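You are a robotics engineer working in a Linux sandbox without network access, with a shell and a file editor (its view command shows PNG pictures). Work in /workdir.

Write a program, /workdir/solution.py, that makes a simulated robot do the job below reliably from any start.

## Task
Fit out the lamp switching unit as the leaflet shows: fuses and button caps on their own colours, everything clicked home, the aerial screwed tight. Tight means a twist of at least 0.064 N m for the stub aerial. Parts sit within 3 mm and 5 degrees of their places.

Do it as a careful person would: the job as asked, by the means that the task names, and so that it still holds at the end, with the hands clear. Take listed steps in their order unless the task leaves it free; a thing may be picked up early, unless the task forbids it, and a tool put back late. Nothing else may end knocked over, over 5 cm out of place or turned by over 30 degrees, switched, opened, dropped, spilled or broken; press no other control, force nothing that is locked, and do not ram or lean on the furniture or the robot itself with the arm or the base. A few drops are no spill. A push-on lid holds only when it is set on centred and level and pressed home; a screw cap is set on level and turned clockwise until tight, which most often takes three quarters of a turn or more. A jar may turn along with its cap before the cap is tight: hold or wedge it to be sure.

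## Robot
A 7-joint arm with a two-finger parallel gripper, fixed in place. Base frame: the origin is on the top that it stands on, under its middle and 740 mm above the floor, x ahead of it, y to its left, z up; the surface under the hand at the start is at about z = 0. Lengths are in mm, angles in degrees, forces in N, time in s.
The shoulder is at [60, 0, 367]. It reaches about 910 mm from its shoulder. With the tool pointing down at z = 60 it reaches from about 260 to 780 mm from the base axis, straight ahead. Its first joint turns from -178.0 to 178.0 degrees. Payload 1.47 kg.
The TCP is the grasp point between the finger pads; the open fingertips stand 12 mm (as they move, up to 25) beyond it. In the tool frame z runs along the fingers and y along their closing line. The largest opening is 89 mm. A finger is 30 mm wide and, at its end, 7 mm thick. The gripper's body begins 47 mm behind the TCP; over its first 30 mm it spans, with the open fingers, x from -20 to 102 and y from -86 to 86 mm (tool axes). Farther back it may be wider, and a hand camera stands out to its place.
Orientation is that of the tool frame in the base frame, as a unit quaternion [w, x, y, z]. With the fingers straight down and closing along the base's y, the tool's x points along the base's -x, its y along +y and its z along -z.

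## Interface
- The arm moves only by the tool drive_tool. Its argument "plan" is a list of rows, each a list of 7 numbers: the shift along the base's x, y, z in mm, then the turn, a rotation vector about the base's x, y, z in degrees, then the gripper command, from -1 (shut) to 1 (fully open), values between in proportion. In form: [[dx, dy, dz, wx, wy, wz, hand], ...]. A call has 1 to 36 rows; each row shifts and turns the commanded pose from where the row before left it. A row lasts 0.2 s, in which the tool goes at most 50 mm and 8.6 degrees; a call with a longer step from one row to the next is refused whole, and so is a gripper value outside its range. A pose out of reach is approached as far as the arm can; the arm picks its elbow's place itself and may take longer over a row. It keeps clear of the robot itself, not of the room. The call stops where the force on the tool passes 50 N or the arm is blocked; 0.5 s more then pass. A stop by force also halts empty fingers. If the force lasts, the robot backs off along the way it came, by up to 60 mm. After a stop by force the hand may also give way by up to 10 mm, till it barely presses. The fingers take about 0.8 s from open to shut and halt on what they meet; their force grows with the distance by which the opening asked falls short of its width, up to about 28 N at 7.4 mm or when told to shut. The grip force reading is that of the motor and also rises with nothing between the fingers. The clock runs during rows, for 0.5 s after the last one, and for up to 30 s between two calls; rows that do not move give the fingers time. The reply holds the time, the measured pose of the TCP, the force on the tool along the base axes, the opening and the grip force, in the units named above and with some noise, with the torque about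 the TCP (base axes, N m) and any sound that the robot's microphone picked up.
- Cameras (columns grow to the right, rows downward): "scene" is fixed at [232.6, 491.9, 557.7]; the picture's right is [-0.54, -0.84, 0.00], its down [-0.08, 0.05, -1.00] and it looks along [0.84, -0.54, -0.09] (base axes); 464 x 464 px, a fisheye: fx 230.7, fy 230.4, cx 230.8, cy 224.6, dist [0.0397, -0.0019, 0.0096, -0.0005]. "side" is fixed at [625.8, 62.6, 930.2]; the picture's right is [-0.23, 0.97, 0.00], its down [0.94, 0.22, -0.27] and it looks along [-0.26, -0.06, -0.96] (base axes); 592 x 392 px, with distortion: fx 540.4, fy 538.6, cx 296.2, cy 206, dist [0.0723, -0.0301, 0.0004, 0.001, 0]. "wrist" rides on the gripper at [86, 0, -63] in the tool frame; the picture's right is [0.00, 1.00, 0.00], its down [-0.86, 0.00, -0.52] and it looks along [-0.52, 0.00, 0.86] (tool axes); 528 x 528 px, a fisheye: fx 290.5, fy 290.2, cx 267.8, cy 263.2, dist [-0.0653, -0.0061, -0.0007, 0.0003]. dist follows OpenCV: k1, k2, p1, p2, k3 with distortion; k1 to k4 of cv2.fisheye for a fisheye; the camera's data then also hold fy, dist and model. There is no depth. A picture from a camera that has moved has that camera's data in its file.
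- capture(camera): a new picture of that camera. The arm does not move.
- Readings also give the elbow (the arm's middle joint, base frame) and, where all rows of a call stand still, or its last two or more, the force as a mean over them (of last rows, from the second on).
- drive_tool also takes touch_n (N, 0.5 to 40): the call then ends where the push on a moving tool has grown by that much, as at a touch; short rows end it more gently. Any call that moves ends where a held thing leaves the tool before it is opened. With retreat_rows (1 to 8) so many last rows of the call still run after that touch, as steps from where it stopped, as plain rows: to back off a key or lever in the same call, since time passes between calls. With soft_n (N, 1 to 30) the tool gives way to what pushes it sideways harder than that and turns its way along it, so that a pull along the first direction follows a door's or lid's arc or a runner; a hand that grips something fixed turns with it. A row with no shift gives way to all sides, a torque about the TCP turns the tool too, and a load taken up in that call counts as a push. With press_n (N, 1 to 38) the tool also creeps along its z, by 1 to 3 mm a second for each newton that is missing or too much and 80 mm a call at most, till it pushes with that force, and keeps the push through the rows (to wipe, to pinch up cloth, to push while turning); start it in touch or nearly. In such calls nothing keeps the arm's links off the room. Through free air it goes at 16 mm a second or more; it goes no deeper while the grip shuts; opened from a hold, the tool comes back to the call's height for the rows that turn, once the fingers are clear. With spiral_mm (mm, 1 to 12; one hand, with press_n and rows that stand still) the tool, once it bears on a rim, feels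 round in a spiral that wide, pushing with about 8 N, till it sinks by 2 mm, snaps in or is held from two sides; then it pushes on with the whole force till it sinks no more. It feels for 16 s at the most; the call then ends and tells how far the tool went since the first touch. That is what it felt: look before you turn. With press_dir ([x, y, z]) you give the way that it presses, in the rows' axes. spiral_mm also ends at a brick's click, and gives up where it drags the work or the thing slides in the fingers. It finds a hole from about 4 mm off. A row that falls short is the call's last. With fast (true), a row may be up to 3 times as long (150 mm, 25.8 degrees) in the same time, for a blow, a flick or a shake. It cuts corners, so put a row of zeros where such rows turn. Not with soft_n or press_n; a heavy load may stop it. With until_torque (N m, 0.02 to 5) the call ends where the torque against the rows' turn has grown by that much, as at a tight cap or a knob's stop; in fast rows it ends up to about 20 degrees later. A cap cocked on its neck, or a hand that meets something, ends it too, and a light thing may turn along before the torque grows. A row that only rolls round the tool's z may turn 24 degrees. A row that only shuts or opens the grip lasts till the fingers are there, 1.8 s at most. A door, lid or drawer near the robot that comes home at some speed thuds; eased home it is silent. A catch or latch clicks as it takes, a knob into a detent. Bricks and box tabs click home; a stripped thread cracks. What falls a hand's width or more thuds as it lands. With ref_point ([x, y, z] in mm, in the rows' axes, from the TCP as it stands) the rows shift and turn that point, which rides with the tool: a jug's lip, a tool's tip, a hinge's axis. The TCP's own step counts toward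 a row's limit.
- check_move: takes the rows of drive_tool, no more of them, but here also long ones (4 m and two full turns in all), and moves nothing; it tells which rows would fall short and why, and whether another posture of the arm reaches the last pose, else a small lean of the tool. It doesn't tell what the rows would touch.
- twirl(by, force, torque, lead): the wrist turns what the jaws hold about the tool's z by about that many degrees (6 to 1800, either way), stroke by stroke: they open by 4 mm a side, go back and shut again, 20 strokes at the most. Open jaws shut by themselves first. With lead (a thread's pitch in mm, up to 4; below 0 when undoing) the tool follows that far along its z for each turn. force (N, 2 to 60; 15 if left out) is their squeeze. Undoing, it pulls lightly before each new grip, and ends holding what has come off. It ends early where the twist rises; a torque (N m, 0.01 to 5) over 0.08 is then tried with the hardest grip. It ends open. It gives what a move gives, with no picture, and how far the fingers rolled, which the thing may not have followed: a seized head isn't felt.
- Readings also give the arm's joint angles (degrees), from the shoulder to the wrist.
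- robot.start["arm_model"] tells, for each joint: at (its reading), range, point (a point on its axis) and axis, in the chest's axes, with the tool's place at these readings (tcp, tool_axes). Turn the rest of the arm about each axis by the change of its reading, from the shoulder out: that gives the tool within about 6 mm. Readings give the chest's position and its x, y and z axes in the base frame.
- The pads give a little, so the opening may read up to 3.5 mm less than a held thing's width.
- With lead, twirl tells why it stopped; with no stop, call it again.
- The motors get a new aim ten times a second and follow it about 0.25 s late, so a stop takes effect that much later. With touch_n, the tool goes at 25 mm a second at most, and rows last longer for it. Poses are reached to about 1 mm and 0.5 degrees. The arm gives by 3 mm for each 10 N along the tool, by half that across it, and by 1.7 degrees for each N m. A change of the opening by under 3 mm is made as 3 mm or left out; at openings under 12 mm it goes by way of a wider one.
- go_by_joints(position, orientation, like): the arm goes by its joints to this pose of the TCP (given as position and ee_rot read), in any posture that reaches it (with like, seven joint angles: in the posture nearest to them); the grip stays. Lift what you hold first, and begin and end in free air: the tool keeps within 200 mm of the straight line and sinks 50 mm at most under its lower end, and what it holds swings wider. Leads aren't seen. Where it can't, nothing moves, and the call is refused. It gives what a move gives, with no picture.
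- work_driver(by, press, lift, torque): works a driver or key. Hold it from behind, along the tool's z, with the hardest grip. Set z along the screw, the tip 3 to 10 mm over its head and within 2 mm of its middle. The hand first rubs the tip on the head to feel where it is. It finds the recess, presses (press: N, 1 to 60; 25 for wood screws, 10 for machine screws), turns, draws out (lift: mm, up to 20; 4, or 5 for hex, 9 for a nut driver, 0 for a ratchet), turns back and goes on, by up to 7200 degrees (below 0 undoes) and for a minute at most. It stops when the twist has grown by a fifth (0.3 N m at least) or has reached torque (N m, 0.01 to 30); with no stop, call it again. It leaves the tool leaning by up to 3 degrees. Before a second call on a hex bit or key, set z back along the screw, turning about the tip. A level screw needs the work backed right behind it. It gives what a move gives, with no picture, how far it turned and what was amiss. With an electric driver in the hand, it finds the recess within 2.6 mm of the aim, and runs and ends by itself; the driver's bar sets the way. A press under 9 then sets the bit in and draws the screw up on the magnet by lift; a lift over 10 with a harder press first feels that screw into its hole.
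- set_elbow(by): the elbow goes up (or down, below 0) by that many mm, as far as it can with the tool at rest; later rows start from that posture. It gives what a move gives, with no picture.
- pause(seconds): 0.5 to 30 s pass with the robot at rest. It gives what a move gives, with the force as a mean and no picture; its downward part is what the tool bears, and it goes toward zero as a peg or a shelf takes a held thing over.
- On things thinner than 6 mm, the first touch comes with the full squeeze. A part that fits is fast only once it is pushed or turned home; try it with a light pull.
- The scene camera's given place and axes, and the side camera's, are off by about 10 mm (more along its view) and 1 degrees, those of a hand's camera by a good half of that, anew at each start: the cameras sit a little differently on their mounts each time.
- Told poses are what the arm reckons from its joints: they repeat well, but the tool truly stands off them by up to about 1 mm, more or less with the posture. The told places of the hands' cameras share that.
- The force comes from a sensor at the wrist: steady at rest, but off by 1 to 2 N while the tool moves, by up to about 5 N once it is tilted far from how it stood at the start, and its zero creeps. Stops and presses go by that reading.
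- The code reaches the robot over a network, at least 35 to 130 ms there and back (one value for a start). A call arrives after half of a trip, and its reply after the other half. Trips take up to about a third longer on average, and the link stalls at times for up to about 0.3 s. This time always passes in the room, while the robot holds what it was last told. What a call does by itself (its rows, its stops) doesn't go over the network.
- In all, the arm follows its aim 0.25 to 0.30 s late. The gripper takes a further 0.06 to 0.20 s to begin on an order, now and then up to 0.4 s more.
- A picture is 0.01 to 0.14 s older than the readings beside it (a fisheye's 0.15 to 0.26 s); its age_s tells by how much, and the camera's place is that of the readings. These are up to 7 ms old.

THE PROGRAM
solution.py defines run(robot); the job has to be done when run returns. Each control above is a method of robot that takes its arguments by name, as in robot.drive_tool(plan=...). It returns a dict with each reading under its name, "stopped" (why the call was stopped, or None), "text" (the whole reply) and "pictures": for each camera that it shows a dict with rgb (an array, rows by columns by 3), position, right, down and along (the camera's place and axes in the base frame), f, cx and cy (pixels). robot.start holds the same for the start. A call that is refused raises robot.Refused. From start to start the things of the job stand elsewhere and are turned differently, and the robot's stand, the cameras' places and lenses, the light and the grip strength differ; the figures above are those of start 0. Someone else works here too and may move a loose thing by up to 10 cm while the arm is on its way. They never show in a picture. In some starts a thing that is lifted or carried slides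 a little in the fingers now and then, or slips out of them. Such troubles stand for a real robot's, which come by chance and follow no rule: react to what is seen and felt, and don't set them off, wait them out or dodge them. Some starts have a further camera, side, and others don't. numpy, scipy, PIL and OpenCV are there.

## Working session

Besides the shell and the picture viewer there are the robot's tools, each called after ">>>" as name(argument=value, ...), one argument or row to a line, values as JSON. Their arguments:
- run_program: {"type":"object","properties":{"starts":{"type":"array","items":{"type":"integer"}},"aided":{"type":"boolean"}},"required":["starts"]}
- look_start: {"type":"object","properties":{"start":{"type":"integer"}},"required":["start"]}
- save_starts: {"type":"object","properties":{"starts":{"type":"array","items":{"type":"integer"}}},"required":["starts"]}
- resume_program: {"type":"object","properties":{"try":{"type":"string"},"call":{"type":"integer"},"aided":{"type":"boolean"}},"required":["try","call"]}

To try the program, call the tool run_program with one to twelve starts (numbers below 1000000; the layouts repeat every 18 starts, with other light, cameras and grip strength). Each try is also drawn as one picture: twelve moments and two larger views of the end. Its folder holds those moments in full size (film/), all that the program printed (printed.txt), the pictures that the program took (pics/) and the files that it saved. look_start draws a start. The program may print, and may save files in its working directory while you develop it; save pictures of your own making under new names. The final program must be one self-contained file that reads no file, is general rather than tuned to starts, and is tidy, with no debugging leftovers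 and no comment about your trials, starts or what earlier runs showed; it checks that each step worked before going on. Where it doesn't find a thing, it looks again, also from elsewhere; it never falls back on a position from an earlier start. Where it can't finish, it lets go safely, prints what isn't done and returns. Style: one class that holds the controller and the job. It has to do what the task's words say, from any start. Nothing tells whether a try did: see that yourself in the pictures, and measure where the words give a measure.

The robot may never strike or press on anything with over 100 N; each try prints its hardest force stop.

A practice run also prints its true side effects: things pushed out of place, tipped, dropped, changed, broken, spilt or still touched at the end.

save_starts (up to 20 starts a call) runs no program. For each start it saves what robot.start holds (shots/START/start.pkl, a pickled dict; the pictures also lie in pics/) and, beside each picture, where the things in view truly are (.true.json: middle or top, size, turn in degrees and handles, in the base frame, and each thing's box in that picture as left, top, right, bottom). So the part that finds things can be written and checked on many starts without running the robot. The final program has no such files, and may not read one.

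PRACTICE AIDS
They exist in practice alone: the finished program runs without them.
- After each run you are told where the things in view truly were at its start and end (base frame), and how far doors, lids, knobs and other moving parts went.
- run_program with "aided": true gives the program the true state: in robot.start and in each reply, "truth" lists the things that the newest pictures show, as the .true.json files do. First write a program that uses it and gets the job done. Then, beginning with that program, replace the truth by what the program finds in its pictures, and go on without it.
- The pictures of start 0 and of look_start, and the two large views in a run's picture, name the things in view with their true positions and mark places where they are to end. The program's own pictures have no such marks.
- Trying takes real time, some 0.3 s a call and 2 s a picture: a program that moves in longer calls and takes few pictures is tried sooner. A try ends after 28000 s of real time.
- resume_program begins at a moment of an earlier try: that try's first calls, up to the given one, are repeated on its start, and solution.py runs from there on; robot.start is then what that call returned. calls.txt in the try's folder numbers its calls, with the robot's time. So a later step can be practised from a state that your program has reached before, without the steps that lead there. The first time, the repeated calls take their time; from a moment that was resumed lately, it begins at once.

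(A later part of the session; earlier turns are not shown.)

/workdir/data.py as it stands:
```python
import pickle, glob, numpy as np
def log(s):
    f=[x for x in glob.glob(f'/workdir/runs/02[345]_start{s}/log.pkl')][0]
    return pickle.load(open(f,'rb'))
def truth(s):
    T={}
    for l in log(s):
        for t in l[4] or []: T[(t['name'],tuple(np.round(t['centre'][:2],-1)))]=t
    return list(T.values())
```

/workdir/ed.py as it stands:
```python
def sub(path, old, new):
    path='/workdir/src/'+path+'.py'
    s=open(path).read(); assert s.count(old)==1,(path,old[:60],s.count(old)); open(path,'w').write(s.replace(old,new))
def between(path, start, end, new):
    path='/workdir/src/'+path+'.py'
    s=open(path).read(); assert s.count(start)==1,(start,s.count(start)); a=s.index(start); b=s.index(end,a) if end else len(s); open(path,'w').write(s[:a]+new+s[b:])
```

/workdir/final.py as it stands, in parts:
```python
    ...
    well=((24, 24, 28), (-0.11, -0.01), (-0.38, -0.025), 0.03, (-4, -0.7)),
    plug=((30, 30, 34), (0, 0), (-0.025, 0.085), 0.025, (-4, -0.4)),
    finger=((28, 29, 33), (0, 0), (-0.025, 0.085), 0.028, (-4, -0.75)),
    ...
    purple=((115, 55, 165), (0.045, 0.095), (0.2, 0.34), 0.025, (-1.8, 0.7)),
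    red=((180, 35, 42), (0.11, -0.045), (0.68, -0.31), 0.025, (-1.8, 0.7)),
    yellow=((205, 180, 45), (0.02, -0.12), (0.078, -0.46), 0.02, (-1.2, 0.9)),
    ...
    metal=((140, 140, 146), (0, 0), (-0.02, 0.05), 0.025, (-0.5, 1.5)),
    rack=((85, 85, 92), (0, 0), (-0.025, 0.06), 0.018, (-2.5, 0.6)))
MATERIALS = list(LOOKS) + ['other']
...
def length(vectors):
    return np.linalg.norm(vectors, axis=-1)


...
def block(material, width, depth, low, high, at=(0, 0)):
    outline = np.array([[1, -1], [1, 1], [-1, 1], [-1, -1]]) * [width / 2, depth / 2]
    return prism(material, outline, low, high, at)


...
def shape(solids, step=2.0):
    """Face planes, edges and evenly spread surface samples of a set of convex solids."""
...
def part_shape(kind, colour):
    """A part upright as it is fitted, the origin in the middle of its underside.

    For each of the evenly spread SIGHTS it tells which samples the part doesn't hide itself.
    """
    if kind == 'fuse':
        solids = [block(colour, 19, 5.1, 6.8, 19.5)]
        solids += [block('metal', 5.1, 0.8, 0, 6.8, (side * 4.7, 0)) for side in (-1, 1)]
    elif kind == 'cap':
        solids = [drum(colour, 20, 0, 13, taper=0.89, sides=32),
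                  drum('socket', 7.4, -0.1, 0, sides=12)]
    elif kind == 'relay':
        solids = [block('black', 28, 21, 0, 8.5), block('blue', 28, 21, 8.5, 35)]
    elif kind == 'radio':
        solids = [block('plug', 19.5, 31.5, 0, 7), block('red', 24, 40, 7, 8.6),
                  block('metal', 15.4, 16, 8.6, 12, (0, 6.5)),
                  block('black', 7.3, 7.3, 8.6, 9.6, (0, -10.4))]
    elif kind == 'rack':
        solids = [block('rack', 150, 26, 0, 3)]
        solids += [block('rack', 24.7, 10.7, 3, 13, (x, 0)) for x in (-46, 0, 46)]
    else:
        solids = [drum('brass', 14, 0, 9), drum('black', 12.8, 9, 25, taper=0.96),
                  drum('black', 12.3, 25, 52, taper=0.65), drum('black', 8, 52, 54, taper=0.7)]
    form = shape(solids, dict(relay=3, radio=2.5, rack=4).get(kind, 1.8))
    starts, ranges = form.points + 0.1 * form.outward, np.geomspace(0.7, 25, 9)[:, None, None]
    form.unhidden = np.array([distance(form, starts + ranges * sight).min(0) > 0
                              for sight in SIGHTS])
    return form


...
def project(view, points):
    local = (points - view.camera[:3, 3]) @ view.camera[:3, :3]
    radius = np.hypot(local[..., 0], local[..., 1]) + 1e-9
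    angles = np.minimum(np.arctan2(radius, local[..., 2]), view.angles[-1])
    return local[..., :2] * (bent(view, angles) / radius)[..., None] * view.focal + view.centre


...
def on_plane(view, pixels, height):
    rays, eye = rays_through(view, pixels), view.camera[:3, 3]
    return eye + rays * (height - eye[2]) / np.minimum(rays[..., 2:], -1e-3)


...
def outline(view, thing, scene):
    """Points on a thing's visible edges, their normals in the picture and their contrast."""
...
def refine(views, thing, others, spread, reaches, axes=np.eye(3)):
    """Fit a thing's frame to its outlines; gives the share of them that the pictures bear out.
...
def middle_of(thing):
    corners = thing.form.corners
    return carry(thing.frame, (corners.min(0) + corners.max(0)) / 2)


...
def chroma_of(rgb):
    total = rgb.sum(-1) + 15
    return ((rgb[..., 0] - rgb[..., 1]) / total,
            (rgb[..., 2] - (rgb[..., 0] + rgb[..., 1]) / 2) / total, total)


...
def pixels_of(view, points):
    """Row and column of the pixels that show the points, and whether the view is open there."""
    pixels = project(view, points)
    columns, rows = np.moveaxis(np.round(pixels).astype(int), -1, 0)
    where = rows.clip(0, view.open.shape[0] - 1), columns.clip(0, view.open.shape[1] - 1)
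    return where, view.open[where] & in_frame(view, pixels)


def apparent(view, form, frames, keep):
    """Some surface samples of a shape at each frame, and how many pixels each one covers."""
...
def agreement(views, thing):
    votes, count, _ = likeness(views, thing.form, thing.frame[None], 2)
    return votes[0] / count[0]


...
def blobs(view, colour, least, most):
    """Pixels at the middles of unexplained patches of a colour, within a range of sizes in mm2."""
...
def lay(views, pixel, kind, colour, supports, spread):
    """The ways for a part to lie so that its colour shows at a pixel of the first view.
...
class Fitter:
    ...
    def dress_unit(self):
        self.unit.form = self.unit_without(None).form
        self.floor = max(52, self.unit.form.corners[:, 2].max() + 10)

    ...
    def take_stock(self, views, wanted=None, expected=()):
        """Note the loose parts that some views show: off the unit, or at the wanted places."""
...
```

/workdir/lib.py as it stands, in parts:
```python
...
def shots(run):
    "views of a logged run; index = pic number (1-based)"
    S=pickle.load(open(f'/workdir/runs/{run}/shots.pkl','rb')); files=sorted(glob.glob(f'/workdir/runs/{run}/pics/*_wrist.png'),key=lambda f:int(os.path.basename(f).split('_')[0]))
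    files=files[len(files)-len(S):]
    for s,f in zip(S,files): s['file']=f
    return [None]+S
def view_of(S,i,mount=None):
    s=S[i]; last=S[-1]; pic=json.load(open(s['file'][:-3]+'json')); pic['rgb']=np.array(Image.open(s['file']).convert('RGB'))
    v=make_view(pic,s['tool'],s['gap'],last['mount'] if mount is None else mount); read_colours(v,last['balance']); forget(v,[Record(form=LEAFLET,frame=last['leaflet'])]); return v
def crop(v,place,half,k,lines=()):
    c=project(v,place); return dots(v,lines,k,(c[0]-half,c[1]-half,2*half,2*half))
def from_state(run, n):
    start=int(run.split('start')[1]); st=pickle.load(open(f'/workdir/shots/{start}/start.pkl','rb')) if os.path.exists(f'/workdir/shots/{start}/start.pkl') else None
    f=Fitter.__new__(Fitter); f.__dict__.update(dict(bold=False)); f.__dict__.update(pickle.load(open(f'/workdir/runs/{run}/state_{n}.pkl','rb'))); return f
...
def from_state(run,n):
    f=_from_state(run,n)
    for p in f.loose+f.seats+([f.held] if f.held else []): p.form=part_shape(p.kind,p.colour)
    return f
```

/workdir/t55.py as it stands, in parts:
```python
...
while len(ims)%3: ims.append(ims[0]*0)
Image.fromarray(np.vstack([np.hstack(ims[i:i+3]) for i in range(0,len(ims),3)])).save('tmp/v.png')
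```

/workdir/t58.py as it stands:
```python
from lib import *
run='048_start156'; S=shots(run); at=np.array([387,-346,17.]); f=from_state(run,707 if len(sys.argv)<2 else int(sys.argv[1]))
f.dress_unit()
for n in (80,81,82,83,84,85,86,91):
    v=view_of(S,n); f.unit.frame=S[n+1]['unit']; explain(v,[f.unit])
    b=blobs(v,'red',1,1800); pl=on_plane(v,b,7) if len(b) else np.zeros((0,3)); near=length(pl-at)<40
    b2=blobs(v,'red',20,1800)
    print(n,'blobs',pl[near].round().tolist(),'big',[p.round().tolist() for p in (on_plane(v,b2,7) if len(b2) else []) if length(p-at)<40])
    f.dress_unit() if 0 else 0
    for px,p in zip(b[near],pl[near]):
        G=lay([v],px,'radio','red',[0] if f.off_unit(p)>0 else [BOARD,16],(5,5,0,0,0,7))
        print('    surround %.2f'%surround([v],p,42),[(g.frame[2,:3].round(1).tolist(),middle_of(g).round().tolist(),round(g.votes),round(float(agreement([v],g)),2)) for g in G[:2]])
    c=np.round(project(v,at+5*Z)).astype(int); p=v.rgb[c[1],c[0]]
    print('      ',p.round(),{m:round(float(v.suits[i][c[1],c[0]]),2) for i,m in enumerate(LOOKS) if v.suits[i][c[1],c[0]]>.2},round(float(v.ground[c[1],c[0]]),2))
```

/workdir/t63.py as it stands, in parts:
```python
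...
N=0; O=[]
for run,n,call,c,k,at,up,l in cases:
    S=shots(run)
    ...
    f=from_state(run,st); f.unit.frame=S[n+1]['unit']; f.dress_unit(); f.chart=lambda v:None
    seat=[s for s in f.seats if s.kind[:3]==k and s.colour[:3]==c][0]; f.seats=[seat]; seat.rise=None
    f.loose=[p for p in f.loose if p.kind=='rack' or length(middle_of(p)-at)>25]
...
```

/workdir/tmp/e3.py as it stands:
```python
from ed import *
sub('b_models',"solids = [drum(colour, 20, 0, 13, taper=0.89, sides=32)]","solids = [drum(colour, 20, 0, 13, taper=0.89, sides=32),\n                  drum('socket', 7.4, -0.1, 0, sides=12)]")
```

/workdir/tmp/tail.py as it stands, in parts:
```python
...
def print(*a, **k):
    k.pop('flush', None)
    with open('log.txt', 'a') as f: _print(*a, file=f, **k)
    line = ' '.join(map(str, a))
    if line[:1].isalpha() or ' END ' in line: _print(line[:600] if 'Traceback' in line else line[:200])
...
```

>>> run_program(
  starts=[156,153,157,160],
)

```text
start 156: the program ran to its end; ended at 298 s after 173 calls; force stops 0; side effects: none; picture: runs/052_start156/film.png
truly, at the start (base frame, mm): lamp switching unit middle [354.0, -257.0, 11.0], turned -47.0 degrees; relay middle [218.0, -37.0, 11.0], turned 18.0 degrees; relay middle [161.0, -256.0, 11.0], turned 73.0 degrees; relay middle [296.0, -57.0, 11.0], turned -101.0 degrees; purple fuse middle [506.0, -498.0, 3.0], turned 110.0 degrees; red fuse middle [253.0, -327.0, 3.0], turned 7.0 degrees; yellow fuse middle [459.0, -560.0, 3.0], turned 49.0 degrees; blue button cap middle [446.0, -427.0, 7.0], turned 46.0 degrees; white button cap middle [252.0, 0.0, 7.0], turned -6.0 degrees; orange button cap middle [78.0, -336.0, 7.0], turned 124.0 degrees; radio board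 middle [187.0, -357.0, 6.0], turned -57.0 degrees; stub aerial middle [365.0, -551.0, 6.0], turned 53.0 degrees; leaflet middle [544.0, -103.0, 133.0], turned -48.0 degrees
truly, at the end (base frame, mm): lamp switching unit middle [354.0, -257.0, 11.0], turned -47.0 degrees; relay middle [218.0, -37.0, 11.0], turned 18.0 degrees; relay middle [161.0, -256.0, 11.0], turned 73.0 degrees; relay middle [296.0, -57.0, 11.0], turned -101.0 degrees; purple fuse middle [506.0, -498.0, 3.0], turned 110.0 degrees; red fuse middle [253.0, -327.0, 3.0], turned 7.0 degrees; yellow fuse middle [459.0, -560.0, 3.0], turned 49.0 degrees; blue button cap middle [446.0, -427.0, 7.0], turned 46.0 degrees; white button cap middle [252.0, 0.0, 7.0], turned -6.0 degrees; orange button cap middle [78.0, -336.0, 7.0], turned 124.0 degrees; radio board middle [396.0, -339.0, 14.0], turned -47.0 degrees; stub aerial middle [365.0, -551.0, 6.0], turned 53.0 degrees; leaflet middle [544.0, -103.0, 133.0], turned -48.0 degrees
#173 t298/317 END [('f', None), ('f', None), ('f', None), ('c', None), ('c', None), ('c', None), ('r', None), ('r', None), ('r', None), ('r', 0.5), ('a', None)] MB 462 cpu 41

start 153: the program ran to its end; ended at 400 s after 280 calls; force stops 0; side effects: none; picture: runs/052_start153/film.png
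truly, at the start (base frame, mm): lamp switching unit middle [529.0, -240.0, 11.0], turned -45.0 degrees; relay middle [471.0, -44.0, 11.0], turned -151.0 degrees; relay middle [417.0, -89.0, 11.0], turned -35.0 degrees; relay middle [274.0, -21.0, 11.0], turned -5.0 degrees; purple fuse middle [499.0, -484.0, 3.0], turned 5.0 degrees; red fuse middle [711.0, -408.0, 6.0], turned 11.0 degrees; yellow fuse middle [621.0, -140.0, 3.0], turned -53.0 degrees; blue button cap middle [312.0, -131.0, 7.0], turned -141.0 degrees; white button cap middle [406.0, -346.0, 7.0], turned -4.0 degrees; orange button cap middle [282.0, 69.0, 7.0], turned -148.0 degrees; radio board middle [576.0, -552.0, 6.0], turned -97.0 degrees; stub aerial middle [784.0, -352.0, 6.0], turned -70.0 degrees; leaflet middle [783.0, -103.0, 133.0], turned -47.0 degrees
truly, at the end (base frame, mm): lamp switching unit middle [529.0, -240.0, 11.0], turned -45.0 degrees; relay middle [471.0, -44.0, 11.0], turned -151.0 degrees; relay middle [417.0, -89.0, 11.0], turned -35.0 degrees; relay middle [274.0, -21.0, 11.0], turned -5.0 degrees; purple fuse middle [499.0, -484.0, 3.0], turned 5.0 degrees; red fuse middle [711.0, -408.0, 6.0], turned 11.0 degrees; yellow fuse middle [621.0, -140.0, 3.0], turned -53.0 degrees; blue button cap middle [312.0, -131.0, 7.0], turned -141.0 degrees; white button cap middle [406.0, -346.0, 7.0], turned -4.0 degrees; orange button cap middle [282.0, 69.0, 7.0], turned -148.0 degrees; radio board middle [265.0, -331.0, 6.0], turned -63.0 degrees; stub aerial middle [784.0, -352.0, 6.0], turned -70.0 degrees
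o clear way to it
red radio: the arm has no clear way to it
red radio: the arm has no clear way to it
red radio: the arm has no clear way to it
red radio: the arm has no clear way to it
red radio: the arm has no clear way to it
red radio: the arm has no clear way to it
red radio: the arm has no clear way to it
red radio: the arm has no clear way to it
red radio: the arm has no clear way to it
red radio: the arm has no clear way to it
red radio: the arm has no clear way to it
red radio: the arm has no clear way to it
red radio: the arm has no clear way to it
red radio: the arm has no clear way to it
red radio: the arm has no clear way to it
red radio: the arm has no clear way to it
red radio: the arm has no clear way to it
red radio: the arm has no clear way to it
red radio: the arm has no clear way to it
red radio: the arm has no clear way to it
red radio: the arm has no clear way to it
red radio: the arm has no clear way to it
red radio: the arm has no clear way to it
red radio: the arm has no clear way to it
red radio: the arm has no clear way to it
red radio: the arm has no clear way to it
red radio: the arm has no clear way to it
red radio: the arm has no clear way to it
red radio: the arm has no clear way to it
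red radio: the arm has no clear way to it
red radio: the arm has no clear way to it
red radio: the arm has no clear way to it
red radio: the arm has no clear way to it
red radio: the arm has no clear way to it
red radio: the arm has no clear way to it
red radio: the arm has no clear way to it
red radio: the arm has no clear way to it
red radio: the arm has no clear way to it
red radio: the arm has no clear way to it
red radio: the arm has no clear way to it
red radio: the arm has no clear way to it
red radio: the arm has no clear way to it
red radio: the arm has no clear way to it
red radio: the arm has no clear way to it
red radio: the arm has no clear way to it
red radio: the arm has no clear way to it
red radio: the arm has no clear way to it
red radio: the arm has no clear way to it
red radio: the arm has no clear way to it
red radio: the arm has no clear way to it
red radio: the arm has no clear way to it
red radio: the arm has no clear way to it
red radio: the arm has no clear way to it
Not done: the red radio is not fitted
Not done: the brass aerial is not fitted
#280 t400/563 END [('f', None), ('f', None), ('f', None), ('c', None), ('c', None), ('c', None), ('r', None), ('r', None), ('r', None), ('r', None), ('a', None)] MB 414 cpu 125

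start 157: the program ran to its end; ended at 763 s after 469 calls; force stops 0; side effects: none; picture: runs/052_start157/film.png
truly, at the start (base frame, mm): lamp switching unit middle [289.0, -340.0, 11.0], turned 72.0 degrees; relay middle [374.0, -142.0, 11.0], turned 51.0 degrees; relay middle [111.0, -195.0, 11.0], turned 56.0 degrees; relay middle [204.0, -137.0, 11.0], turned -34.0 degrees; purple fuse middle [472.0, -241.0, 3.0], turned 174.0 degrees; red fuse middle [569.0, -407.0, 6.0], turned -76.0 degrees; yellow fuse middle [633.0, -526.0, 3.0], turned 153.0 degrees; blue button cap middle [280.0, -22.0, 7.0], turned -38.0 degrees; white button cap middle [360.0, -84.0, 7.0], turned -32.0 degrees; orange button cap middle [286.0, -112.0, 7.0], turned 45.0 degrees; radio board middle [497.0, -475.0, 6.0], turned 98.0 degrees; stub aerial middle [724.0, -257.0, 6.0], turned -117.0 degrees; leaflet middle [524.0, 10.0, 133.0], turned -59.0 degrees
truly, at the end (base frame, mm): lamp switching unit middle [289.0, -340.0, 11.0], turned 72.0 degrees; relay middle [374.0, -142.0, 11.0], turned 51.0 degrees; relay middle [111.0, -195.0, 11.0], turned 56.0 degrees; relay middle [204.0, -137.0, 11.0], turned -34.0 degrees; purple fuse middle [472.0, -241.0, 3.0], turned 174.0 degrees; red fuse middle [569.0, -407.0, 6.0], turned -76.0 degrees; yellow fuse middle [633.0, -526.0, 3.0], turned 153.0 degrees; blue button cap middle [280.0, -22.0, 7.0], turned -38.0 degrees; white button cap middle [360.0, -84.0, 7.0], turned -32.0 degrees; orange button cap middle [286.0, -112.0, 7.0], turned 45.0 degrees; radio board middle [410.0, -510.0, 11.0], turned 59.0 degrees; stub aerial middle [724.0, -257.0, 6.0], turned -117.0 degrees; leaflet middle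 [524.0, 10.0, 133.0], turned -59.0 degrees
truly, parts that move: bench meter range knob turns from 0 (shut) to 180 (open) degrees: 0 at the start, 0 to 0 on the way, 0 at the end
red radio: it is not where it was
red radio: it is not to be found
red radio: it is not to be found
red radio: it is not where it was
red radio: it is not to be found
red radio: it is not where it was
red radio: it is not where it was
red radio: it is not to be found
red radio: it is not where it was
red radio: it is not to be found
red radio: it is not where it was
red radio: it is not to be found
#469 t763/874 END [('f', None), ('f', None), ('f', None), ('c', None), ('c', None), ('c', None), ('r', None), ('r', None), ('r', None), ('r', None), ('a', None)] MB 413 cpu 154

start 160: the program ran to its end; ended at 736 s after 442 calls; force stops 0; side effects: none; picture: runs/052_start160/film.png
truly, at the start (base frame, mm): lamp switching unit middle [506.0, -272.0, 11.0], turned -45.0 degrees; relay middle [410.0, -116.0, 11.0], turned -16.0 degrees; relay middle [441.0, 44.0, 11.0], turned 44.0 degrees; relay middle [379.0, -350.0, 11.0], turned -32.0 degrees; purple fuse middle [491.0, -542.0, 3.0], turned 105.0 degrees; red fuse middle [635.0, -446.0, 3.0], turned -170.0 degrees; yellow fuse middle [490.0, -476.0, 3.0], turned -59.0 degrees; blue button cap middle [323.0, -2.0, 7.0], turned 45.0 degrees; white button cap middle [362.0, -417.0, 7.0], turned 139.0 degrees; orange button cap middle [260.0, -40.0, 7.0], turned 119.0 degrees; radio board middle [520.0, -612.0, 6.0], turned -1.0 degrees; stub aerial middle [564.0, -453.0, 6.0], turned 79.0 degrees; leaflet middle [685.0, -120.0, 133.0], turned -44.0 degrees
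truly, at the end (base frame, mm): lamp switching unit middle [506.0, -272.0, 11.0], turned -45.0 degrees; relay middle [410.0, -116.0, 11.0], turned -16.0 degrees; relay middle [441.0, 44.0, 11.0], turned 44.0 degrees; relay middle [379.0, -350.0, 11.0], turned -32.0 degrees; purple fuse middle [491.0, -542.0, 3.0], turned 105.0 degrees; red fuse middle [635.0, -446.0, 3.0], turned -170.0 degrees; yellow fuse middle [490.0, -476.0, 3.0], turned -59.0 degrees; blue button cap middle [323.0, -2.0, 7.0], turned 45.0 degrees; white button cap middle [362.0, -417.0, 7.0], turned 139.0 degrees; orange button cap middle [260.0, -40.0, 7.0], turned 119.0 degrees; radio board middle [280.0, -330.0, 11.0], turned -30.0 degrees; stub aerial middle [564.0, -453.0, 6.0], turned 79.0 degrees; leaflet middle [685.0, -120.0, 133.0], turned -44.0 degrees
red radio: it is not to be found
red radio: it is not to be found
red radio: it is not to be found
red radio: it is not to be found
red radio: it is not to be found
red radio: it is not to be found
red radio: it is not to be found
red radio: it is not to be found
#442 t736/833 END [('f', None), ('f', None), ('f', None), ('c', None), ('c', None), ('c', None), ('r', None), ('r', None), ('r', None), ('r', None), ('a', None)] MB 410 cpu 158
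```

```bash
cd /workdir; for s in 156 153 157 160; do echo == $s; grep -h "FLIP\|FOUND\|pick pic\|put down\|insert\|^red\|stock.*redrad" runs/052_start$s/log.txt | sed -n '2,$p' | sed 's/stock:.*\(redrad[^|]*\).*/stock \1/' | cut -c1-150 | head -17; done
```

```text
== 156
#30 t54/84 FOUND redrad[ 187.  -356.6    6. ] up[0. 0. 1.] m0.45 s0.84  []
#33 t58/89 pick pic12 redrad[ 186.7 -357.2    6. ] up[0. 0. 1.] m0.43 s0.84 CARRY tot2.1 [ 191. -364.   27.] h-58 t-12 gap52 q [-67.  20.  -2. 134.  -
#53 t100/133 put down redrad[ 280.  -510.    11.2] up[1.  0.  0.3] m1.00 s1.00
      pic16 stock redrad[ 281.8 -510.    11.3] up[1.  0.  0.3] m0.32 s0.57 
      pic17 stock redrad[ 281.8 -509.9   11.3] up[ 1.  -0.   0.3] m0.34 s0.43
#65 t118/155 FOUND redrad[ 281.8 -509.7   11.3] up[ 1.  -0.   0.3] m0.31 s0.48  []
#69 t126/162 pick pic19 redrad[ 282.9 -508.9   11.3] up[ 1.  -0.   0.3] m0.24 s0.42 CARRY tot5.2 [ 299. -499.   28.] h29 t-36 gap52 q [-51.  42.   0. 
#90 t164/193 put down redrad[ 180.  -470.     7.1] up[ 0.1  0.  -1. ] m1.00 s1.00
#90 t164/193 FLIPPED
      pic21 stock redrad[ 178.5 -470.6    6. ] up[ 0. -0. -1.] m0.36 s0.96 
      pic22 stock redrad[ 178.2 -470.5    6. ] up[-0.  0. -1.] m0.46 s0.94
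#96 t172/201 FOUND redrad[ 178.2 -470.5    6. ] up[-0.  0. -1.] m0.40 s0.94  []
#101 t180/210 pick pic23 redrad[ 178.  -470.6    6. ] up[ 0.  0. -1.] m0.37 s0.85 CARRY tot11.9 [ 171. -457.   26.] h-60 t60 gap36 q [-155.   79.   48
#124 t223/248 put down redrad[ 170.  -380.    19.2] up[-0.  -1.   0.2] m1.00 s1.00
      pic25 stock redrad[ 178.2 -393.     6. ] up[-0.  0.  1.] m0.51 s0.90 
#128 t228/255 FOUND redrad[ 178.2 -393.     6. ] up[-0.  0.  1.] m0.53 s0.90  []
#131 t235/261 pick pic26 redrad[ 177.6 -392.5    6. ] up[-0.  0.  1.] m0.49 s0.92 direct tot3.1 [ 178. -392.   27.] h-150 t-0 gap52 q [-70.  18.  -3. 
== 153
#29 t52/82 FOUND redrad[ 575.1 -553.     6. ] up[0. 0. 1.] m0.52 s0.93  []
#33 t60/90 pick pic13 redrad[ 576.2 -552.8    6. ] up[-0.  0.  1.] m0.55 s0.98 CARRY tot5.3 [ 578. -541.   27.] h-98 t48 gap52 q [-34.  61.  -2.  73. 
#50 t100/135 put down redrad[ 270.  -340.    11.2] up[-1.  -0.   0.3] m1.00 s1.00
      pic15 stock redrad[ 265.2 -331.8    6. ] up[0. 0. 1.] m0.45 s0.89
#53 t104/139 FOUND redrad[ 265.2 -331.8    6. ] up[0. 0. 1.] m0.47 s0.88  []
red radio: the arm has no clear way to it
      pic17 stock redrad[ 265.2 -331.7    6. ] up[0. 0. 1.] m0.44 s0.88
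#57 t110/147 FOUND redrad[ 265.2 -331.6    6. ] up[0. 0. 1.] m0.48 s0.87  []
red radio: the arm has no clear way to it
      pic19 stock redrad[ 264.8 -331.8    6. ] up[0. 0. 1.] m0.46 s0.88
#61 t116/154 FOUND redrad[ 264.8 -331.8    6. ] up[0. 0. 1.] m0.46 s0.88  []
red radio: the arm has no clear way to it
      pic21 stock redrad[ 265.6 -332.3    6. ] up[0. 0. 1.] m0.45 s0.87
#65 t120/161 FOUND redrad[ 265.6 -332.3    6. ] up[0. 0. 1.] m0.46 s0.87  []
red radio: the arm has no clear way to it
      pic23 stock redrad[ 265.1 -331.9    6. ] up[0. 0. 1.] m0.47 s0.87
#69 t126/168 FOUND redrad[ 265.1 -331.9    6. ] up[0. 0. 1.] m0.47 s0.87  []
== 157
#26 t50/83 FOUND redrad[ 496.2 -475.5    6. ] up[ 0. -0.  1.] m0.49 s0.75  []
#29 t55/88 pick pic12 redrad[ 497.1 -474.4    6. ] up[-0. -0.  1.] m0.45 s0.78 CARRY tot2.4 [ 498. -482.   27.] h-83 t-12 gap52 q [-50.  65.  -0.  54.
#47 t90/124 put down redrad[ 410.  -510.    11.2] up[-1.   0.   0.3] m1.00 s1.00
      pic14 stock redrad[ 409.3 -510.9   11.2] up[-1.  -0.   0.3] m0.30 s0.84
#51 t97/131 FOUND redrad[ 409.3 -510.9   11.2] up[-1.  -0.   0.3] m0.31 s0.84  []
red radio: it is not where it was
      pic30 stock redrad[ 412.6 -507.6   11.3] up[-1.  -0.   0.3] m0.21 s0.73 
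red radio: it is not to be found
      pic35 stock redrad[ 407.3 -512.4   11.3] up[-1.  -0.   0.3] m0.19 s0.61 
red radio: it is not to be found
      pic49 stock redrad[ 408.6 -512.2   11.3] up[-1.   0.   0.3] m0.28 s0.73 
      pic58 stock redrad[ 408.4 -512.2   11.3] up[-1.  -0.   0.3] m0.23 s0.58 
      pic59 stock redrad[ 409.5 -510.9   11.3] up[-1.  -0.   0.3] m0.23 s0.66
#187 t311/363 FOUND redrad[ 409.9 -510.5   11.3] up[-1.  -0.   0.3] m0.29 s0.57  []
red radio: it is not where it was
      pic64 stock redrad[ 408.6 -511.7   11.3] up[-1.   0.   0.3] m0.26 s0.71 
      pic65 stock redrad[ 576.2 -407.3    6. ] up[ 0. -0.  1.] m0.21 s0.00
== 160
#31 t60/91 FOUND redrad[ 519.1 -610.9    6. ] up[ 0. -0.  1.] m0.52 s0.99  []
#35 t68/99 pick pic13 redrad[ 519.3 -610.9    6. ] up[0. 0. 1.] m0.51 s1.00 CARRY tot5.2 [ 508. -610.   27.] h-0 t48 gap52 q [ -65.   64.   -0.   68. 
#55 t112/143 put down redrad[ 280.  -330.    11.2] up[-1.  -0.   0.3] m1.00 s1.00
      pic21 stock redrad[ 278.8 -328.2   11.3] up[-1.   0.   0.3] m0.20 s0.74 
red radio: it is not to be found
red radio: it is not to be found
red radio: it is not to be found
red radio: it is not to be found
      pic75 stock redrad[ 646.4 -440.6    6. ] up[0. 0. 1.] m0.43 s0.00 
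red radio: it is not to be found
      pic97 stock redrad[ 278.8 -329.5   11.3] up[-1.   0.   0.3] m0.17 s0.78 
red radio: it is not to be found
red radio: it is not to be found
      pic126 stock redrad[ 277.9 -329.8   11.3] up[-1.  -0.   0.3] m0.16 s0.79 
red radio: it is not to be found
```

```bash
cd /workdir; grep -n "pic1[3-9]\|pic2[0-2]" runs/052_start160/log.txt | cut -c1-100 | head -12; cat > t68.py <<'EOF'
from lib import *
form=part_shape('radio','red'); ims=[]
for run,at,pics,ref in (('052_start160',(279,-329.5,11),(17,18,19,20,21,22),21),('052_start157',(409,-511,11),(14,15,17,18,30,31),14)):
    S=shots(run); at=np.array(at,float)
    v=view_of(S,ref); g=[x for x in lay([v],project(v,at+6*Z),'radio','red',[0],(5,5,0,0,0,7)) if x.frame[2,0]<-.5][0]; refine([v],g,[],[3,3,.01,.01,.01,8],(4,3,2,2)); F=g.frame
    for n in pics:
        v=view_of(S,n); p=Record(kind='radio',colour='red',form=form,frame=F)
        if not pixels_of(v,at)[1]: continue
        s=refine([v],p,[],[3,3,.01,.01,.01,3],(4,3,2,2)); b=blobs(v,'red',1,1800); pl=on_plane(v,b,7) if len(b) else np.zeros((0,3)); b2=blobs(v,'red',20,1800); p2=on_plane(v,b2,7) if len(b2) else np.zeros((0,3))
        per=[]
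        for k in range(4):
            keep=np.flatnonzero(form.owner==k); pts,sz=apparent(v,form,p.frame[None],keep); w,sh=pixels_of(v,pts); su=v.suits[form.materials[k]][w].astype(float)
            per.append(f'{sz.sum():.0f}px {np.average(su,weights=sz+1e-9):.2f}/{np.average(v.ground[w].astype(float),weights=sz+1e-9):.2f}')
        print(run,n,f'm{agreement([v],p):.2f} s{s:.2f} blobs',(length(pl-at)<40).sum(),(length(p2-at)<40).sum(),per)
        im=crop(v,at,45,3,[outline(v,p,[p])]*0); o=np.zeros((270,270,3),np.uint8); o[:im.shape[0],:im.shape[1]]=im; cv2.putText(o,str(n),(4,18),0,.6,(255,255,0),2); ims.append(o)
while len(ims)%4: ims.append(ims[0]*0)
Image.fromarray(np.vstack([np.hstack(ims[i:i+4]) for i in range(0,len(ims),4)])).save('tmp/v.png')
EOF
python t68.py
```

```text
7:#35 t68/99 pick pic13 redrad[ 519.3 -610.9    6. ] up[0. 0. 1.] m0.51 s1.00 CARRY tot5.2 [ 508. -6
10:      pic15 stock: blurel[ 377.8 -349.    10.5] up[-0.  1.  0.] m0.37 s0.82 | whicap[ 361.6 -416.
11:      pic16 stock: redfus[ 634.7 -444.1    2.6] up[0. 1. 0.] m0.53 s0.79
12:      pic17 unit True sup0.87 agree0.58 [1.  1.1 1.2] 0.04
13:      pic17 stock: braaer[ 564.6 -452.3    6. ] up[-0.   1.  -0.1] m0.48 s0.99 | redfus[ 636.1 -4
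14:#63 t120/155 search pic17 [ 624. -426.  176.] h-35 t20
15:      pic18 unit True sup0.80 agree0.58 [-2.4 -1.8 -1.4] -0.02
16:      pic18 stock: blurel[ 377.3 -349.5   10.5] up[ 0.  1. -0.] m0.56 s0.86 | blurel[ 407.7 -115.
17:#66 t123/159 search pic18 [ 333. -329.  168.] h0 t-0
18:      pic19 unit True sup0.85 agree0.58 [1.5 1.5 0.6] -0.24
19:      pic19 stock: braaer[ 563.2 -451.5    6. ] up[-0.   1.  -0.1] m0.53 s0.82 | blurel[ 410.  -1
20:#69 t128/164 search pic19 [ 586. -416.  176.] h65 t20
052_start160 18 m0.03 s0.93 blobs 1 1 ['135px 0.24/0.01', '547px 0.46/0.02', '263px 0.20/0.43', '50px 0.00/0.00']
052_start160 19 m0.03 s0.94 blobs 2 2 ['23px 0.00/0.00', '277px 0.26/0.00', '122px 0.36/0.00', '24px 0.00/0.00']
052_start160 20 m0.03 s0.57 blobs 1 1 ['349px 0.29/0.01', '1313px 0.59/0.04', '605px 0.04/0.61', '125px 0.28/0.00']
052_start160 21 m0.17 s0.74 blobs 1 1 ['407px 0.48/0.13', '130px 0.41/0.01', '60px 0.62/0.00', '11px 0.00/0.00']
052_start160 22 m0.17 s0.70 blobs 2 1 ['523px 0.50/0.02', '709px 0.50/0.00', '377px 0.37/0.41', '69px 0.04/0.00']
052_start157 14 m0.32 s0.81 blobs 1 1 ['764px 0.57/0.06', '228px 0.66/0.00', '207px 0.54/0.00', '30px 0.00/0.00']
052_start157 15 m0.06 s0.65 blobs 1 1 ['1994px 0.35/0.03', '779px 0.21/0.02', '0px 0.00/0.00', '0px 0.76/0.00']
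052_start157 17 m-0.05 s0.66 blobs 3 1 ['432px 0.25/0.01', '1185px 0.39/0.03', '563px 0.16/0.60', '118px 0.21/0.01']
052_start157 18 m0.15 s0.72 blobs 1 1 ['90px 0.08/0.00', '545px 0.36/0.00', '246px 0.64/0.00', '54px 0.12/0.00']
052_start157 30 m0.24 s0.71 blobs 1 1 ['18px 0.03/0.00', '332px 0.38/0.00', '137px 0.91/0.00', '29px 0.00/0.00']
052_start157 31 m0.07 s0.63 blobs 2 1 ['287px 0.46/0.01', '408px 0.33/0.00', '221px 0.38/0.45', '40px 0.02/0.00']
```

View /workdir/tmp/v.png

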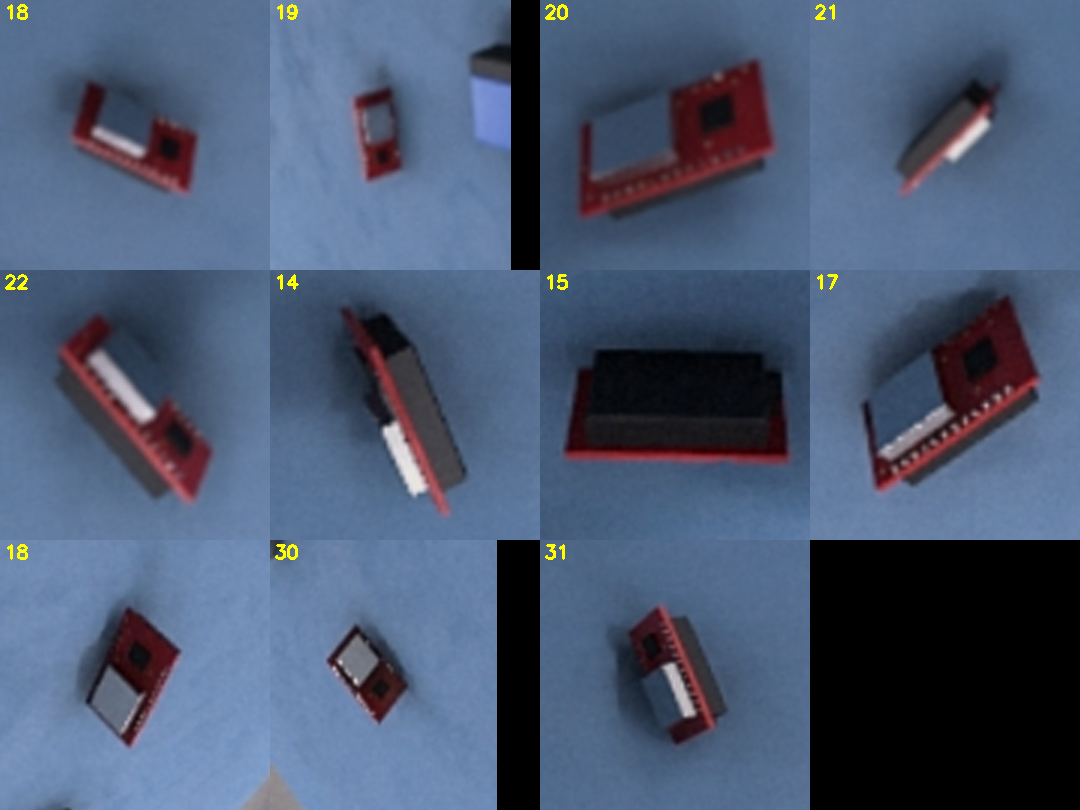

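```bash
cd /workdir; python - <<'EOF'
s=open('t68.py').read()
s=s.replace("            per.append(","            px=cv2.GaussianBlur(v.rgb,(0,0),.7)[w][sz>0]; ch=np.array(chroma_of(px)); per.append('\\n      '+MATERIALS[form.materials[k]]+' '+(str(np.percentile(np.c_[ch[0],ch[1],np.log(ch[2]/343)],[25,50,75],0).T.round(2).astype(float).round(2).tolist()) if len(px) and k<2 else '')) if k<2 else 0\n            per.append(").replace(",per)",",' '.join(per))")
open('t68.py','w').write(s)
EOF
python t68.py | cut -c1-150
```

```text
052_start160 18 m0.03 s0.93 blobs 1 1 
      plug [[-0.02, 0.05, 0.1], [-0.01, 0.04, 0.08], [-0.26, -0.19, -0.15]] 135px 0.24/0.01 
      red [[0.13, 0.21, 0.34], [-0.12, -0.07, -0.02], [-0.93, -0.61, -0.25]] 547px 0.46/0.02 263px 0.20/0.43 50px 0.00/0.00
052_start160 19 m0.03 s0.94 blobs 2 2 
      plug [[0.06, 0.08, 0.1], [0.0, 0.01, 0.02], [-0.01, 0.07, 0.12]] 23px 0.00/0.00 
      red [[0.07, 0.12, 0.28], [-0.08, -0.0, 0.03], [-0.77, -0.5, -0.21]] 277px 0.26/0.00 122px 0.36/0.00 24px 0.00/0.00
052_start160 20 m0.03 s0.57 blobs 1 1 
      plug [[-0.01, 0.12, 0.23], [-0.08, -0.02, 0.06], [-0.7, -0.61, -0.5]] 349px 0.29/0.01 
      red [[0.19, 0.31, 0.42], [-0.16, -0.12, -0.03], [-0.94, -0.83, -0.58]] 1313px 0.59/0.04 605px 0.04/0.61 125px 0.28/0.00
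052_start160 21 m0.17 s0.74 blobs 1 1 
      plug [[-0.05, -0.04, -0.0], [0.04, 0.1, 0.11], [-0.88, -0.77, -0.54]] 407px 0.48/0.13 
      red [[0.05, 0.11, 0.14], [-0.04, -0.01, 0.06], [-0.75, -0.16, 0.07]] 130px 0.41/0.01 60px 0.62/0.00 11px 0.00/0.00
052_start160 22 m0.17 s0.70 blobs 2 1 
      plug [[-0.03, 0.0, 0.09], [-0.01, 0.03, 0.07], [-0.53, -0.47, -0.33]] 523px 0.50/0.02 
      red [[0.14, 0.25, 0.32], [-0.11, -0.08, -0.02], [-0.76, -0.6, -0.36]] 709px 0.50/0.00 377px 0.37/0.41 69px 0.04/0.00
052_start157 14 m0.32 s0.81 blobs 1 1 
      plug [[-0.03, 0.0, 0.03], [0.02, 0.03, 0.1], [-1.29, -0.51, -0.42]] 764px 0.57/0.06 
      red [[0.13, 0.16, 0.24], [-0.06, -0.05, -0.03], [-0.93, -0.36, 0.0]] 228px 0.66/0.00 207px 0.54/0.00 30px 0.00/0.00
052_start157 15 m0.06 s0.65 blobs 1 1 
      plug [[-0.06, -0.04, 0.0], [0.03, 0.11, 0.13], [-2.02, -1.88, -1.37]] 1994px 0.35/0.03 
      red [[0.03, 0.09, 0.34], [-0.11, 0.01, 0.07], [-1.64, -1.02, -0.22]] 779px 0.21/0.02 0px 0.00/0.00 0px 0.76/0.00
052_start157 17 m-0.05 s0.66 blobs 3 1 
      plug [[0.0, 0.17, 0.3], [-0.11, -0.07, 0.05], [-0.69, -0.56, -0.25]] 432px 0.25/0.01 
      red [[0.11, 0.29, 0.37], [-0.12, -0.09, -0.01], [-1.21, -0.97, -0.46]] 1185px 0.39/0.03 563px 0.16/0.60 118px 0.21/0.01
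052_start157 18 m0.15 s0.72 blobs 1 1 
      plug [[0.03, 0.06, 0.1], [0.02, 0.04, 0.07], [-0.46, -0.2, 0.09]] 90px 0.08/0.00 
      red [[0.11, 0.25, 0.37], [-0.12, -0.05, 0.01], [-1.09, -0.93, -0.43]] 545px 0.36/0.00 246px 0.64/0.00 54px 0.12/0.00
052_start157 30 m0.24 s0.71 blobs 1 1 
      plug [[0.04, 0.05, 0.09], [0.0, 0.02, 0.02], [-0.4, -0.12, 0.07]] 18px 0.03/0.00 
      red [[0.04, 0.07, 0.21], [-0.08, 0.01, 0.04], [-0.93, -0.68, -0.27]] 332px 0.38/0.00 137px 0.91/0.00 29px 0.00/0.00
052_start157 31 m0.07 s0.63 blobs 2 1 
      plug [[-0.02, 0.02, 0.2], [-0.07, 0.01, 0.07], [-0.64, -0.57, -0.43]] 287px 0.46/0.01 
      red [[0.12, 0.22, 0.26], [-0.07, -0.04, -0.0], [-1.13, -0.9, -0.54]] 408px 0.33/0.00 221px 0.38/0.45 40px 0.02/0.00
```

```bash
cd /workdir; cat > tmp/e5.py <<'EOF'
from ed import *
sub('a_geom',"plug=((30, 30, 34), (0, 0), (-0.025, 0.085), 0.025, (-4, -0.4)),","plug=((30, 30, 34), (0.1, -0.02), (-0.04, 0.1), 0.04, (-4, -0.4)),")
sub('a_geom',"red=((180, 35, 42), (0.11, -0.045), (0.68, -0.31), 0.025,","red=((180, 35, 42), (0.105, -0.025), (0.68, -0.3), 0.034,")
sub('a_geom',"    rack=((85","    mirror=((140, 140, 146), (0.02, 0), (-0.075, 0.135), 0.028, (-1, 1.5)),\n    rack=((85")
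sub('b_models',"block('metal', 15.4, 16, 8.6, 12, (0, 6.5)),\n                  block('black', 7.3,","block('mirror', 15.4, 16, 8.6, 12, (0, 6.5)),\n                  block('plug', 7.3,")
EOF
PYTHONPATH=. python tmp/e5.py; (python t49.py tmp/c5.pkl > tmp/r1.txt 2>&1 & python t68.py | grep ^052 | cut -c1-150; python t58.py 724 2>&1 | grep surround | cut -c1-150; python t52.py 2>&1 | grep surround | cut -c1-170; wait); cut -c1-200 tmp/r1.txt
```

```text
052_start160 18 m0.41 s0.92 blobs 1 1 
052_start160 19 m0.32 s0.94 blobs 1 1 
052_start160 20 m0.37 s0.57 blobs 1 1 
052_start160 21 m0.43 s0.74 blobs 1 1 
052_start160 22 m0.47 s0.69 blobs 1 1 
052_start157 14 m0.43 s0.80 blobs 1 1 
052_start157 15 m0.37 s0.64 blobs 1 1 
052_start157 17 m0.29 s0.68 blobs 1 1 
052_start157 18 m0.40 s0.72 blobs 1 1 
052_start157 30 m0.34 s0.73 blobs 1 1 
052_start157 31 m0.38 s0.62 blobs 1 1 
    surround 0.84 [([0.0, 0.0, -1.0], [386.0, -347.0, 14.0], 233, 0.2), ([0.0, 0.0, 1.0], [390.0, -347.0, 22.0], 154, 0.11)]
    surround 0.94 [([0.0, 0.0, -1.0], [386.0, -346.0, 14.0], 240, 0.21), ([0.0, 0.0, 1.0], [390.0, -346.0, 22.0], 131, 0.09)]
    surround 0.85 [([0.0, 0.0, 1.0], [390.0, -348.0, 22.0], 109, 0.09), ([1.0, 0.0, 0.3], [392.0, -349.0, 27.0], 40, 0.07)]
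    surround 0.97 [([0.0, 0.0, -1.0], [389.0, -349.0, 22.0], 154, 0.14), ([0.0, 0.0, 1.0], [387.0, -345.0, 14.0], 127, 0.11)]
    surround 0.96 [([1.0, 0.0, 0.3], [394.0, -355.0, 19.0], 146, 0.16), ([0.0, 0.0, 1.0], [401.0, -351.0, 14.0], 142, 0.14)]
    surround 0.78 [([0.0, 0.0, -1.0], [384.0, -347.0, 14.0], 295, 0.31), ([0.0, 0.0, 1.0], [392.0, -342.0, 22.0], 227, 0.2)]
    surround 0.68 [([0.0, 0.0, -1.0], [389.0, -345.0, 22.0], 244, 0.24), ([1.0, 0.0, 0.3], [391.0, -344.0, 27.0], 143, 0.24)]
    surround 0.93 [([-1.0, 0.0, 0.3], [388.0, -345.0, 27.0], 135, 0.21), ([1.0, 0.0, 0.3], [391.0, -364.0, 19.0], 96, 0.14)]
    surround 0.79 [([-1.0, 0.0, 0.3], [387.0, -348.0, 19.0], 117, 0.25), ([1.0, 0.0, 0.3], [386.0, -350.0, 27.0], 103, 0.2)]
    surround 0.93 [([0.0, 0.0, 1.0], [387.0, -346.0, 14.0], 227, 0.17), ([1.0, 0.0, 0.3], [389.0, -344.0, 27.0], 179, 0.25)]
    surround 0.90 [([0.0, 0.0, -1.0], [387.0, -346.0, 14.0], 312, 0.27), ([0.0, 0.0, 1.0], [388.0, -346.0, 22.0], 273, 0.2)]
    surround 0.89 [([0.0, 0.0, -1.0], [388.0, -347.0, 14.0], 157, 0.21), ([0.0, 0.0, 1.0], [384.0, -343.0, 14.0], 62, 0.07)]
    surround 0.79 [([0.0, 0.0, -1.0], [385.0, -347.0, 14.0], 230, 0.26), ([-1.0, 0.0, 0.3], [383.0, -340.0, 19.0], 91, 0.21)]
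    surround 0.68 [([0.0, 0.0, 1.0], [389.0, -341.0, 22.0], 183, 0.18), ([0.0, 0.0, -1.0], [384.0, -344.0, 14.0], 141, 0.16)]
    surround 0.93 [([0.0, 0.0, -1.0], [385.0, -341.0, 22.0], 160, 0.17), ([-1.0, 0.0, 0.3], [388.0, -342.0, 19.0], 115, 0.21)]
    surround 0.88 [([1.0, 0.0, 0.3], [392.0, -337.0, 27.0], 135, 0.26), ([-1.0, 0.0, 0.3], [383.0, -345.0, 27.0], 116, 0.24)]
    surround 0.94 [([0.0, 0.0, -1.0], [387.0, -345.0, 22.0], 244, 0.19), ([0.0, 0.0, 1.0], [388.0, -345.0, 14.0], 218, 0.17)]
    surround 0.97 [([0.0, 0.0, -1.0], [387.0, -345.0, 14.0], 334, 0.28), ([0.0, 0.0, 1.0], [386.0, -346.0, 14.0], 229, 0.17)]
    surround 0.95 [([0.0, 0.0, -1.0], [387.0, -349.0, 14.0], 164, 0.22), ([0.0, 0.0, 1.0], [386.0, -345.0, 14.0], 54, 0.06)]
    surround 0.73 [([0.0, 0.0, -1.0], 807, 0.31), ([0.0, 0.0, 1.0], 516, 0.18), ([-1.0, 0.0, 0.3], 493, 0.38), ([1.0, 0.0, 0.3], 477, 0.32)]
    surround 0.76 [([0.0, 0.0, -1.0], 656, 0.26), ([-1.0, 0.0, 0.3], 395, 0.28), ([1.0, 0.0, 0.3], 349, 0.21), ([0.0, 0.0, 1.0], 103, 0.04)]
    surround 0.97 [([0.0, 0.0, -1.0], 784, 0.41), ([0.0, 0.0, 1.0], 393, 0.16), ([-1.0, 0.0, 0.3], 285, 0.24), ([1.0, 0.0, 0.3], 255, 0.2)]
    surround 0.97 [([0.0, 0.0, -1.0], 760, 0.37), ([0.0, 0.0, 1.0], 478, 0.2), ([1.0, 0.0, 0.3], 325, 0.25), ([-1.0, 0.0, 0.3], 250, 0.19)]
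    surround 1.00 [([0.0, 0.0, -1.0], 197, 0.22), ([1.0, 0.0, 0.3], 141, 0.27), ([-1.0, 0.0, 0.3], 139, 0.32), ([0.0, 0.0, 1.0], 46, 0.04)]
    surround 1.00 [([-1.0, 0.0, 0.3], 115, 0.18), ([1.0, 0.0, 0.3], 110, 0.19), ([0.0, 0.0, -1.0], 75, 0.08), ([0.0, 0.0, 1.0], -103, -0.1)]
    surround 1.00 [([1.0, 0.0, 0.3], 506, 0.33), ([-1.0, 0.0, 0.3], 473, 0.32), ([0.0, 0.0, 1.0], -423, -0.17), ([0.0, 0.0, -1.0], -540, -0.2)]
    surround 1.00 [([1.0, 0.0, 0.3], 205, 0.3), ([-1.0, 0.0, 0.3], 180, 0.27), ([0.0, 0.0, 1.0], -151, -0.14), ([0.0, 0.0, -1.0], -194, -0.16)]
    surround 1.00 [([1.0, 0.0, 0.3], 501, 0.34), ([-1.0, 0.0, 0.3], 480, 0.33), ([0.0, 0.0, 1.0], -419, -0.17), ([0.0, 0.0, -1.0], -859, -0.34)]
    surround 1.00 [([1.0, 0.0, 0.3], 186, 0.27), ([-1.0, 0.0, 0.3], 177, 0.26), ([0.0, 0.0, 1.0], -175, -0.15), ([0.0, 0.0, -1.0], -238, -0.19)]
blue cap       n56 seeded 1.00 m pct [0.58 0.62 0.69 0.71 0.74] bad []
blue relay     n140 seeded 1.00 m pct [0.27 0.34 0.38 0.44 0.51] bad [(2069, 0.06)]
brass aerial   n29 seeded 1.00 m pct [0.35 0.39 0.43 0.47 0.53] bad []
orange cap     n61 seeded 1.00 m pct [0.51 0.54 0.61 0.64 0.68] bad []
purple fuse    n24 seeded 1.00 m pct [0.24 0.27 0.29 0.33 0.49] bad []
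red fuse       n25 seeded 1.00 m pct [0.42 0.44 0.47 0.51 0.58] bad []
red radio      n24 seeded 1.00 m pct [0.38 0.45 0.48 0.51 0.59] bad []
white cap      n45 seeded 1.00 m pct [0.66 0.69 0.71 0.73 0.74] bad []
yellow fuse    n34 seeded 1.00 m pct [0.33 0.43 0.45 0.54 0.61] bad []
```

```bash
cd /workdir; sed -e "s/; f.seats=\[seat\]; seat.rise=None/; seat.rise=None/" -e "s/^for run,n,call,c,k,at,up,l in cases:/for run,n,call,c,k,at,up,l in cases:\n    if c not in ('red','ora') or (run=='046_start126' and n>230): continue/" -e "/ORANGE/d" -e "/if c=='ora':/d" t63.py > t69.py; (timeout 200 python t69.py 048,046 > tmp/r1.txt 2>&1 & timeout 200 python t69.py 047,040,052_start156 > tmp/r2.txt 2>&1; wait); cat tmp/r1.txt tmp/r2.txt | cut -c1-170
cat > t70.py <<'EOF'
from lib import *
# redo the first stock-taking of logged runs; list parts vs the old list
import re
for run in sorted(os.listdir('runs')):
    if not run.startswith(sys.argv[1]): continue
    S=shots(run); st=min(int(f[6:-4]) for f in os.listdir(f'runs/{run}') if f.startswith('state_')); f=from_state(run,st); f.dress_unit(); old=f.loose; f.loose=[]
    V=[view_of(S,i) for i in range(1,len(S)) if S[i]['call']<=st]
    f.take_stock(V)
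    key=lambda p:(p.colour[:3]+p.kind[:3],middle_of(p).round().astype(int).tolist(),round(float(p.match),2),round(float(p.support),2))
    same=lambda p,q:(p.kind,p.colour)==(q.kind,q.colour) and length(middle_of(p)-middle_of(q))<12
    print(run,len(f.loose),'new',[key(p) for p in f.loose if not any(same(p,q) for q in old)],'gone',[key(p) for p in old if not any(same(p,q) for q in f.loose)],flush=True)
EOF
(timeout 200 python t70.py 048 > tmp/r1.txt 2>&1 & timeout 200 python t70.py 047 > tmp/r2.txt 2>&1; wait); cat tmp/r1.txt tmp/r2.txt | cut -c1-330
```

```text
86 cases
040_start138 58 oracap first [0. 0. 1.] old [ 0. -0. -1.] new [ 0.  0. -1.] turn 180 [-0.1  0.2  0.1] m0.48 s0.68->0.98
040_start138 62 oracap first [ 0. -0.  1.] old [0. 1. 0.] new [0. 1. 0.] turn 141 [0.6 0.2 0. ] m0.53 s0.44->0.86
97 cases
048_start153 12 new [] gone []
048_start154 12 new [] gone []
048_start155 12 new [('redrad', [557, -432, 6], 0.3, 0.67)] gone [('redfus', [558, -427, 3], 0.36, 0.62)]
048_start156 12 new [] gone []
048_start157 12 new [] gone []
048_start158 12 new [] gone []
048_start159 12 new [] gone []
048_start160 12 new [] gone []
048_start161 12 new [] gone []
048_start162 12 new [] gone []
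047_start126 12 new [] gone []
047_start144 13 new [] gone []
047_start145 12 new [] gone []
047_start146 12 new [('blurel', [218, -6, 11], 0.17, 0.32)] gone [('blucap', [215, -10, 6], 0.43, 0.36)]
047_start147 12 new [('redrad', [487, -586, 6], 0.25, 0.79)] gone [('redfus', [482, -593, 10], 0.3, 0.43)]
047_start148 12 new [('redrad', [560, -595, 6], 0.3, 0.74)] gone [('redfus', [572, -601, 3], 0.45, 0.38)]
047_start149 12 new [] gone []
047_start150 12 new [] gone []
047_start151 12 new [] gone []
047_start152 12 new [('redfus', [538, -525, 3], 0.41, 0.55)] gone [('redrad', [542, -527, 6], 0.21, 0.84)]
```

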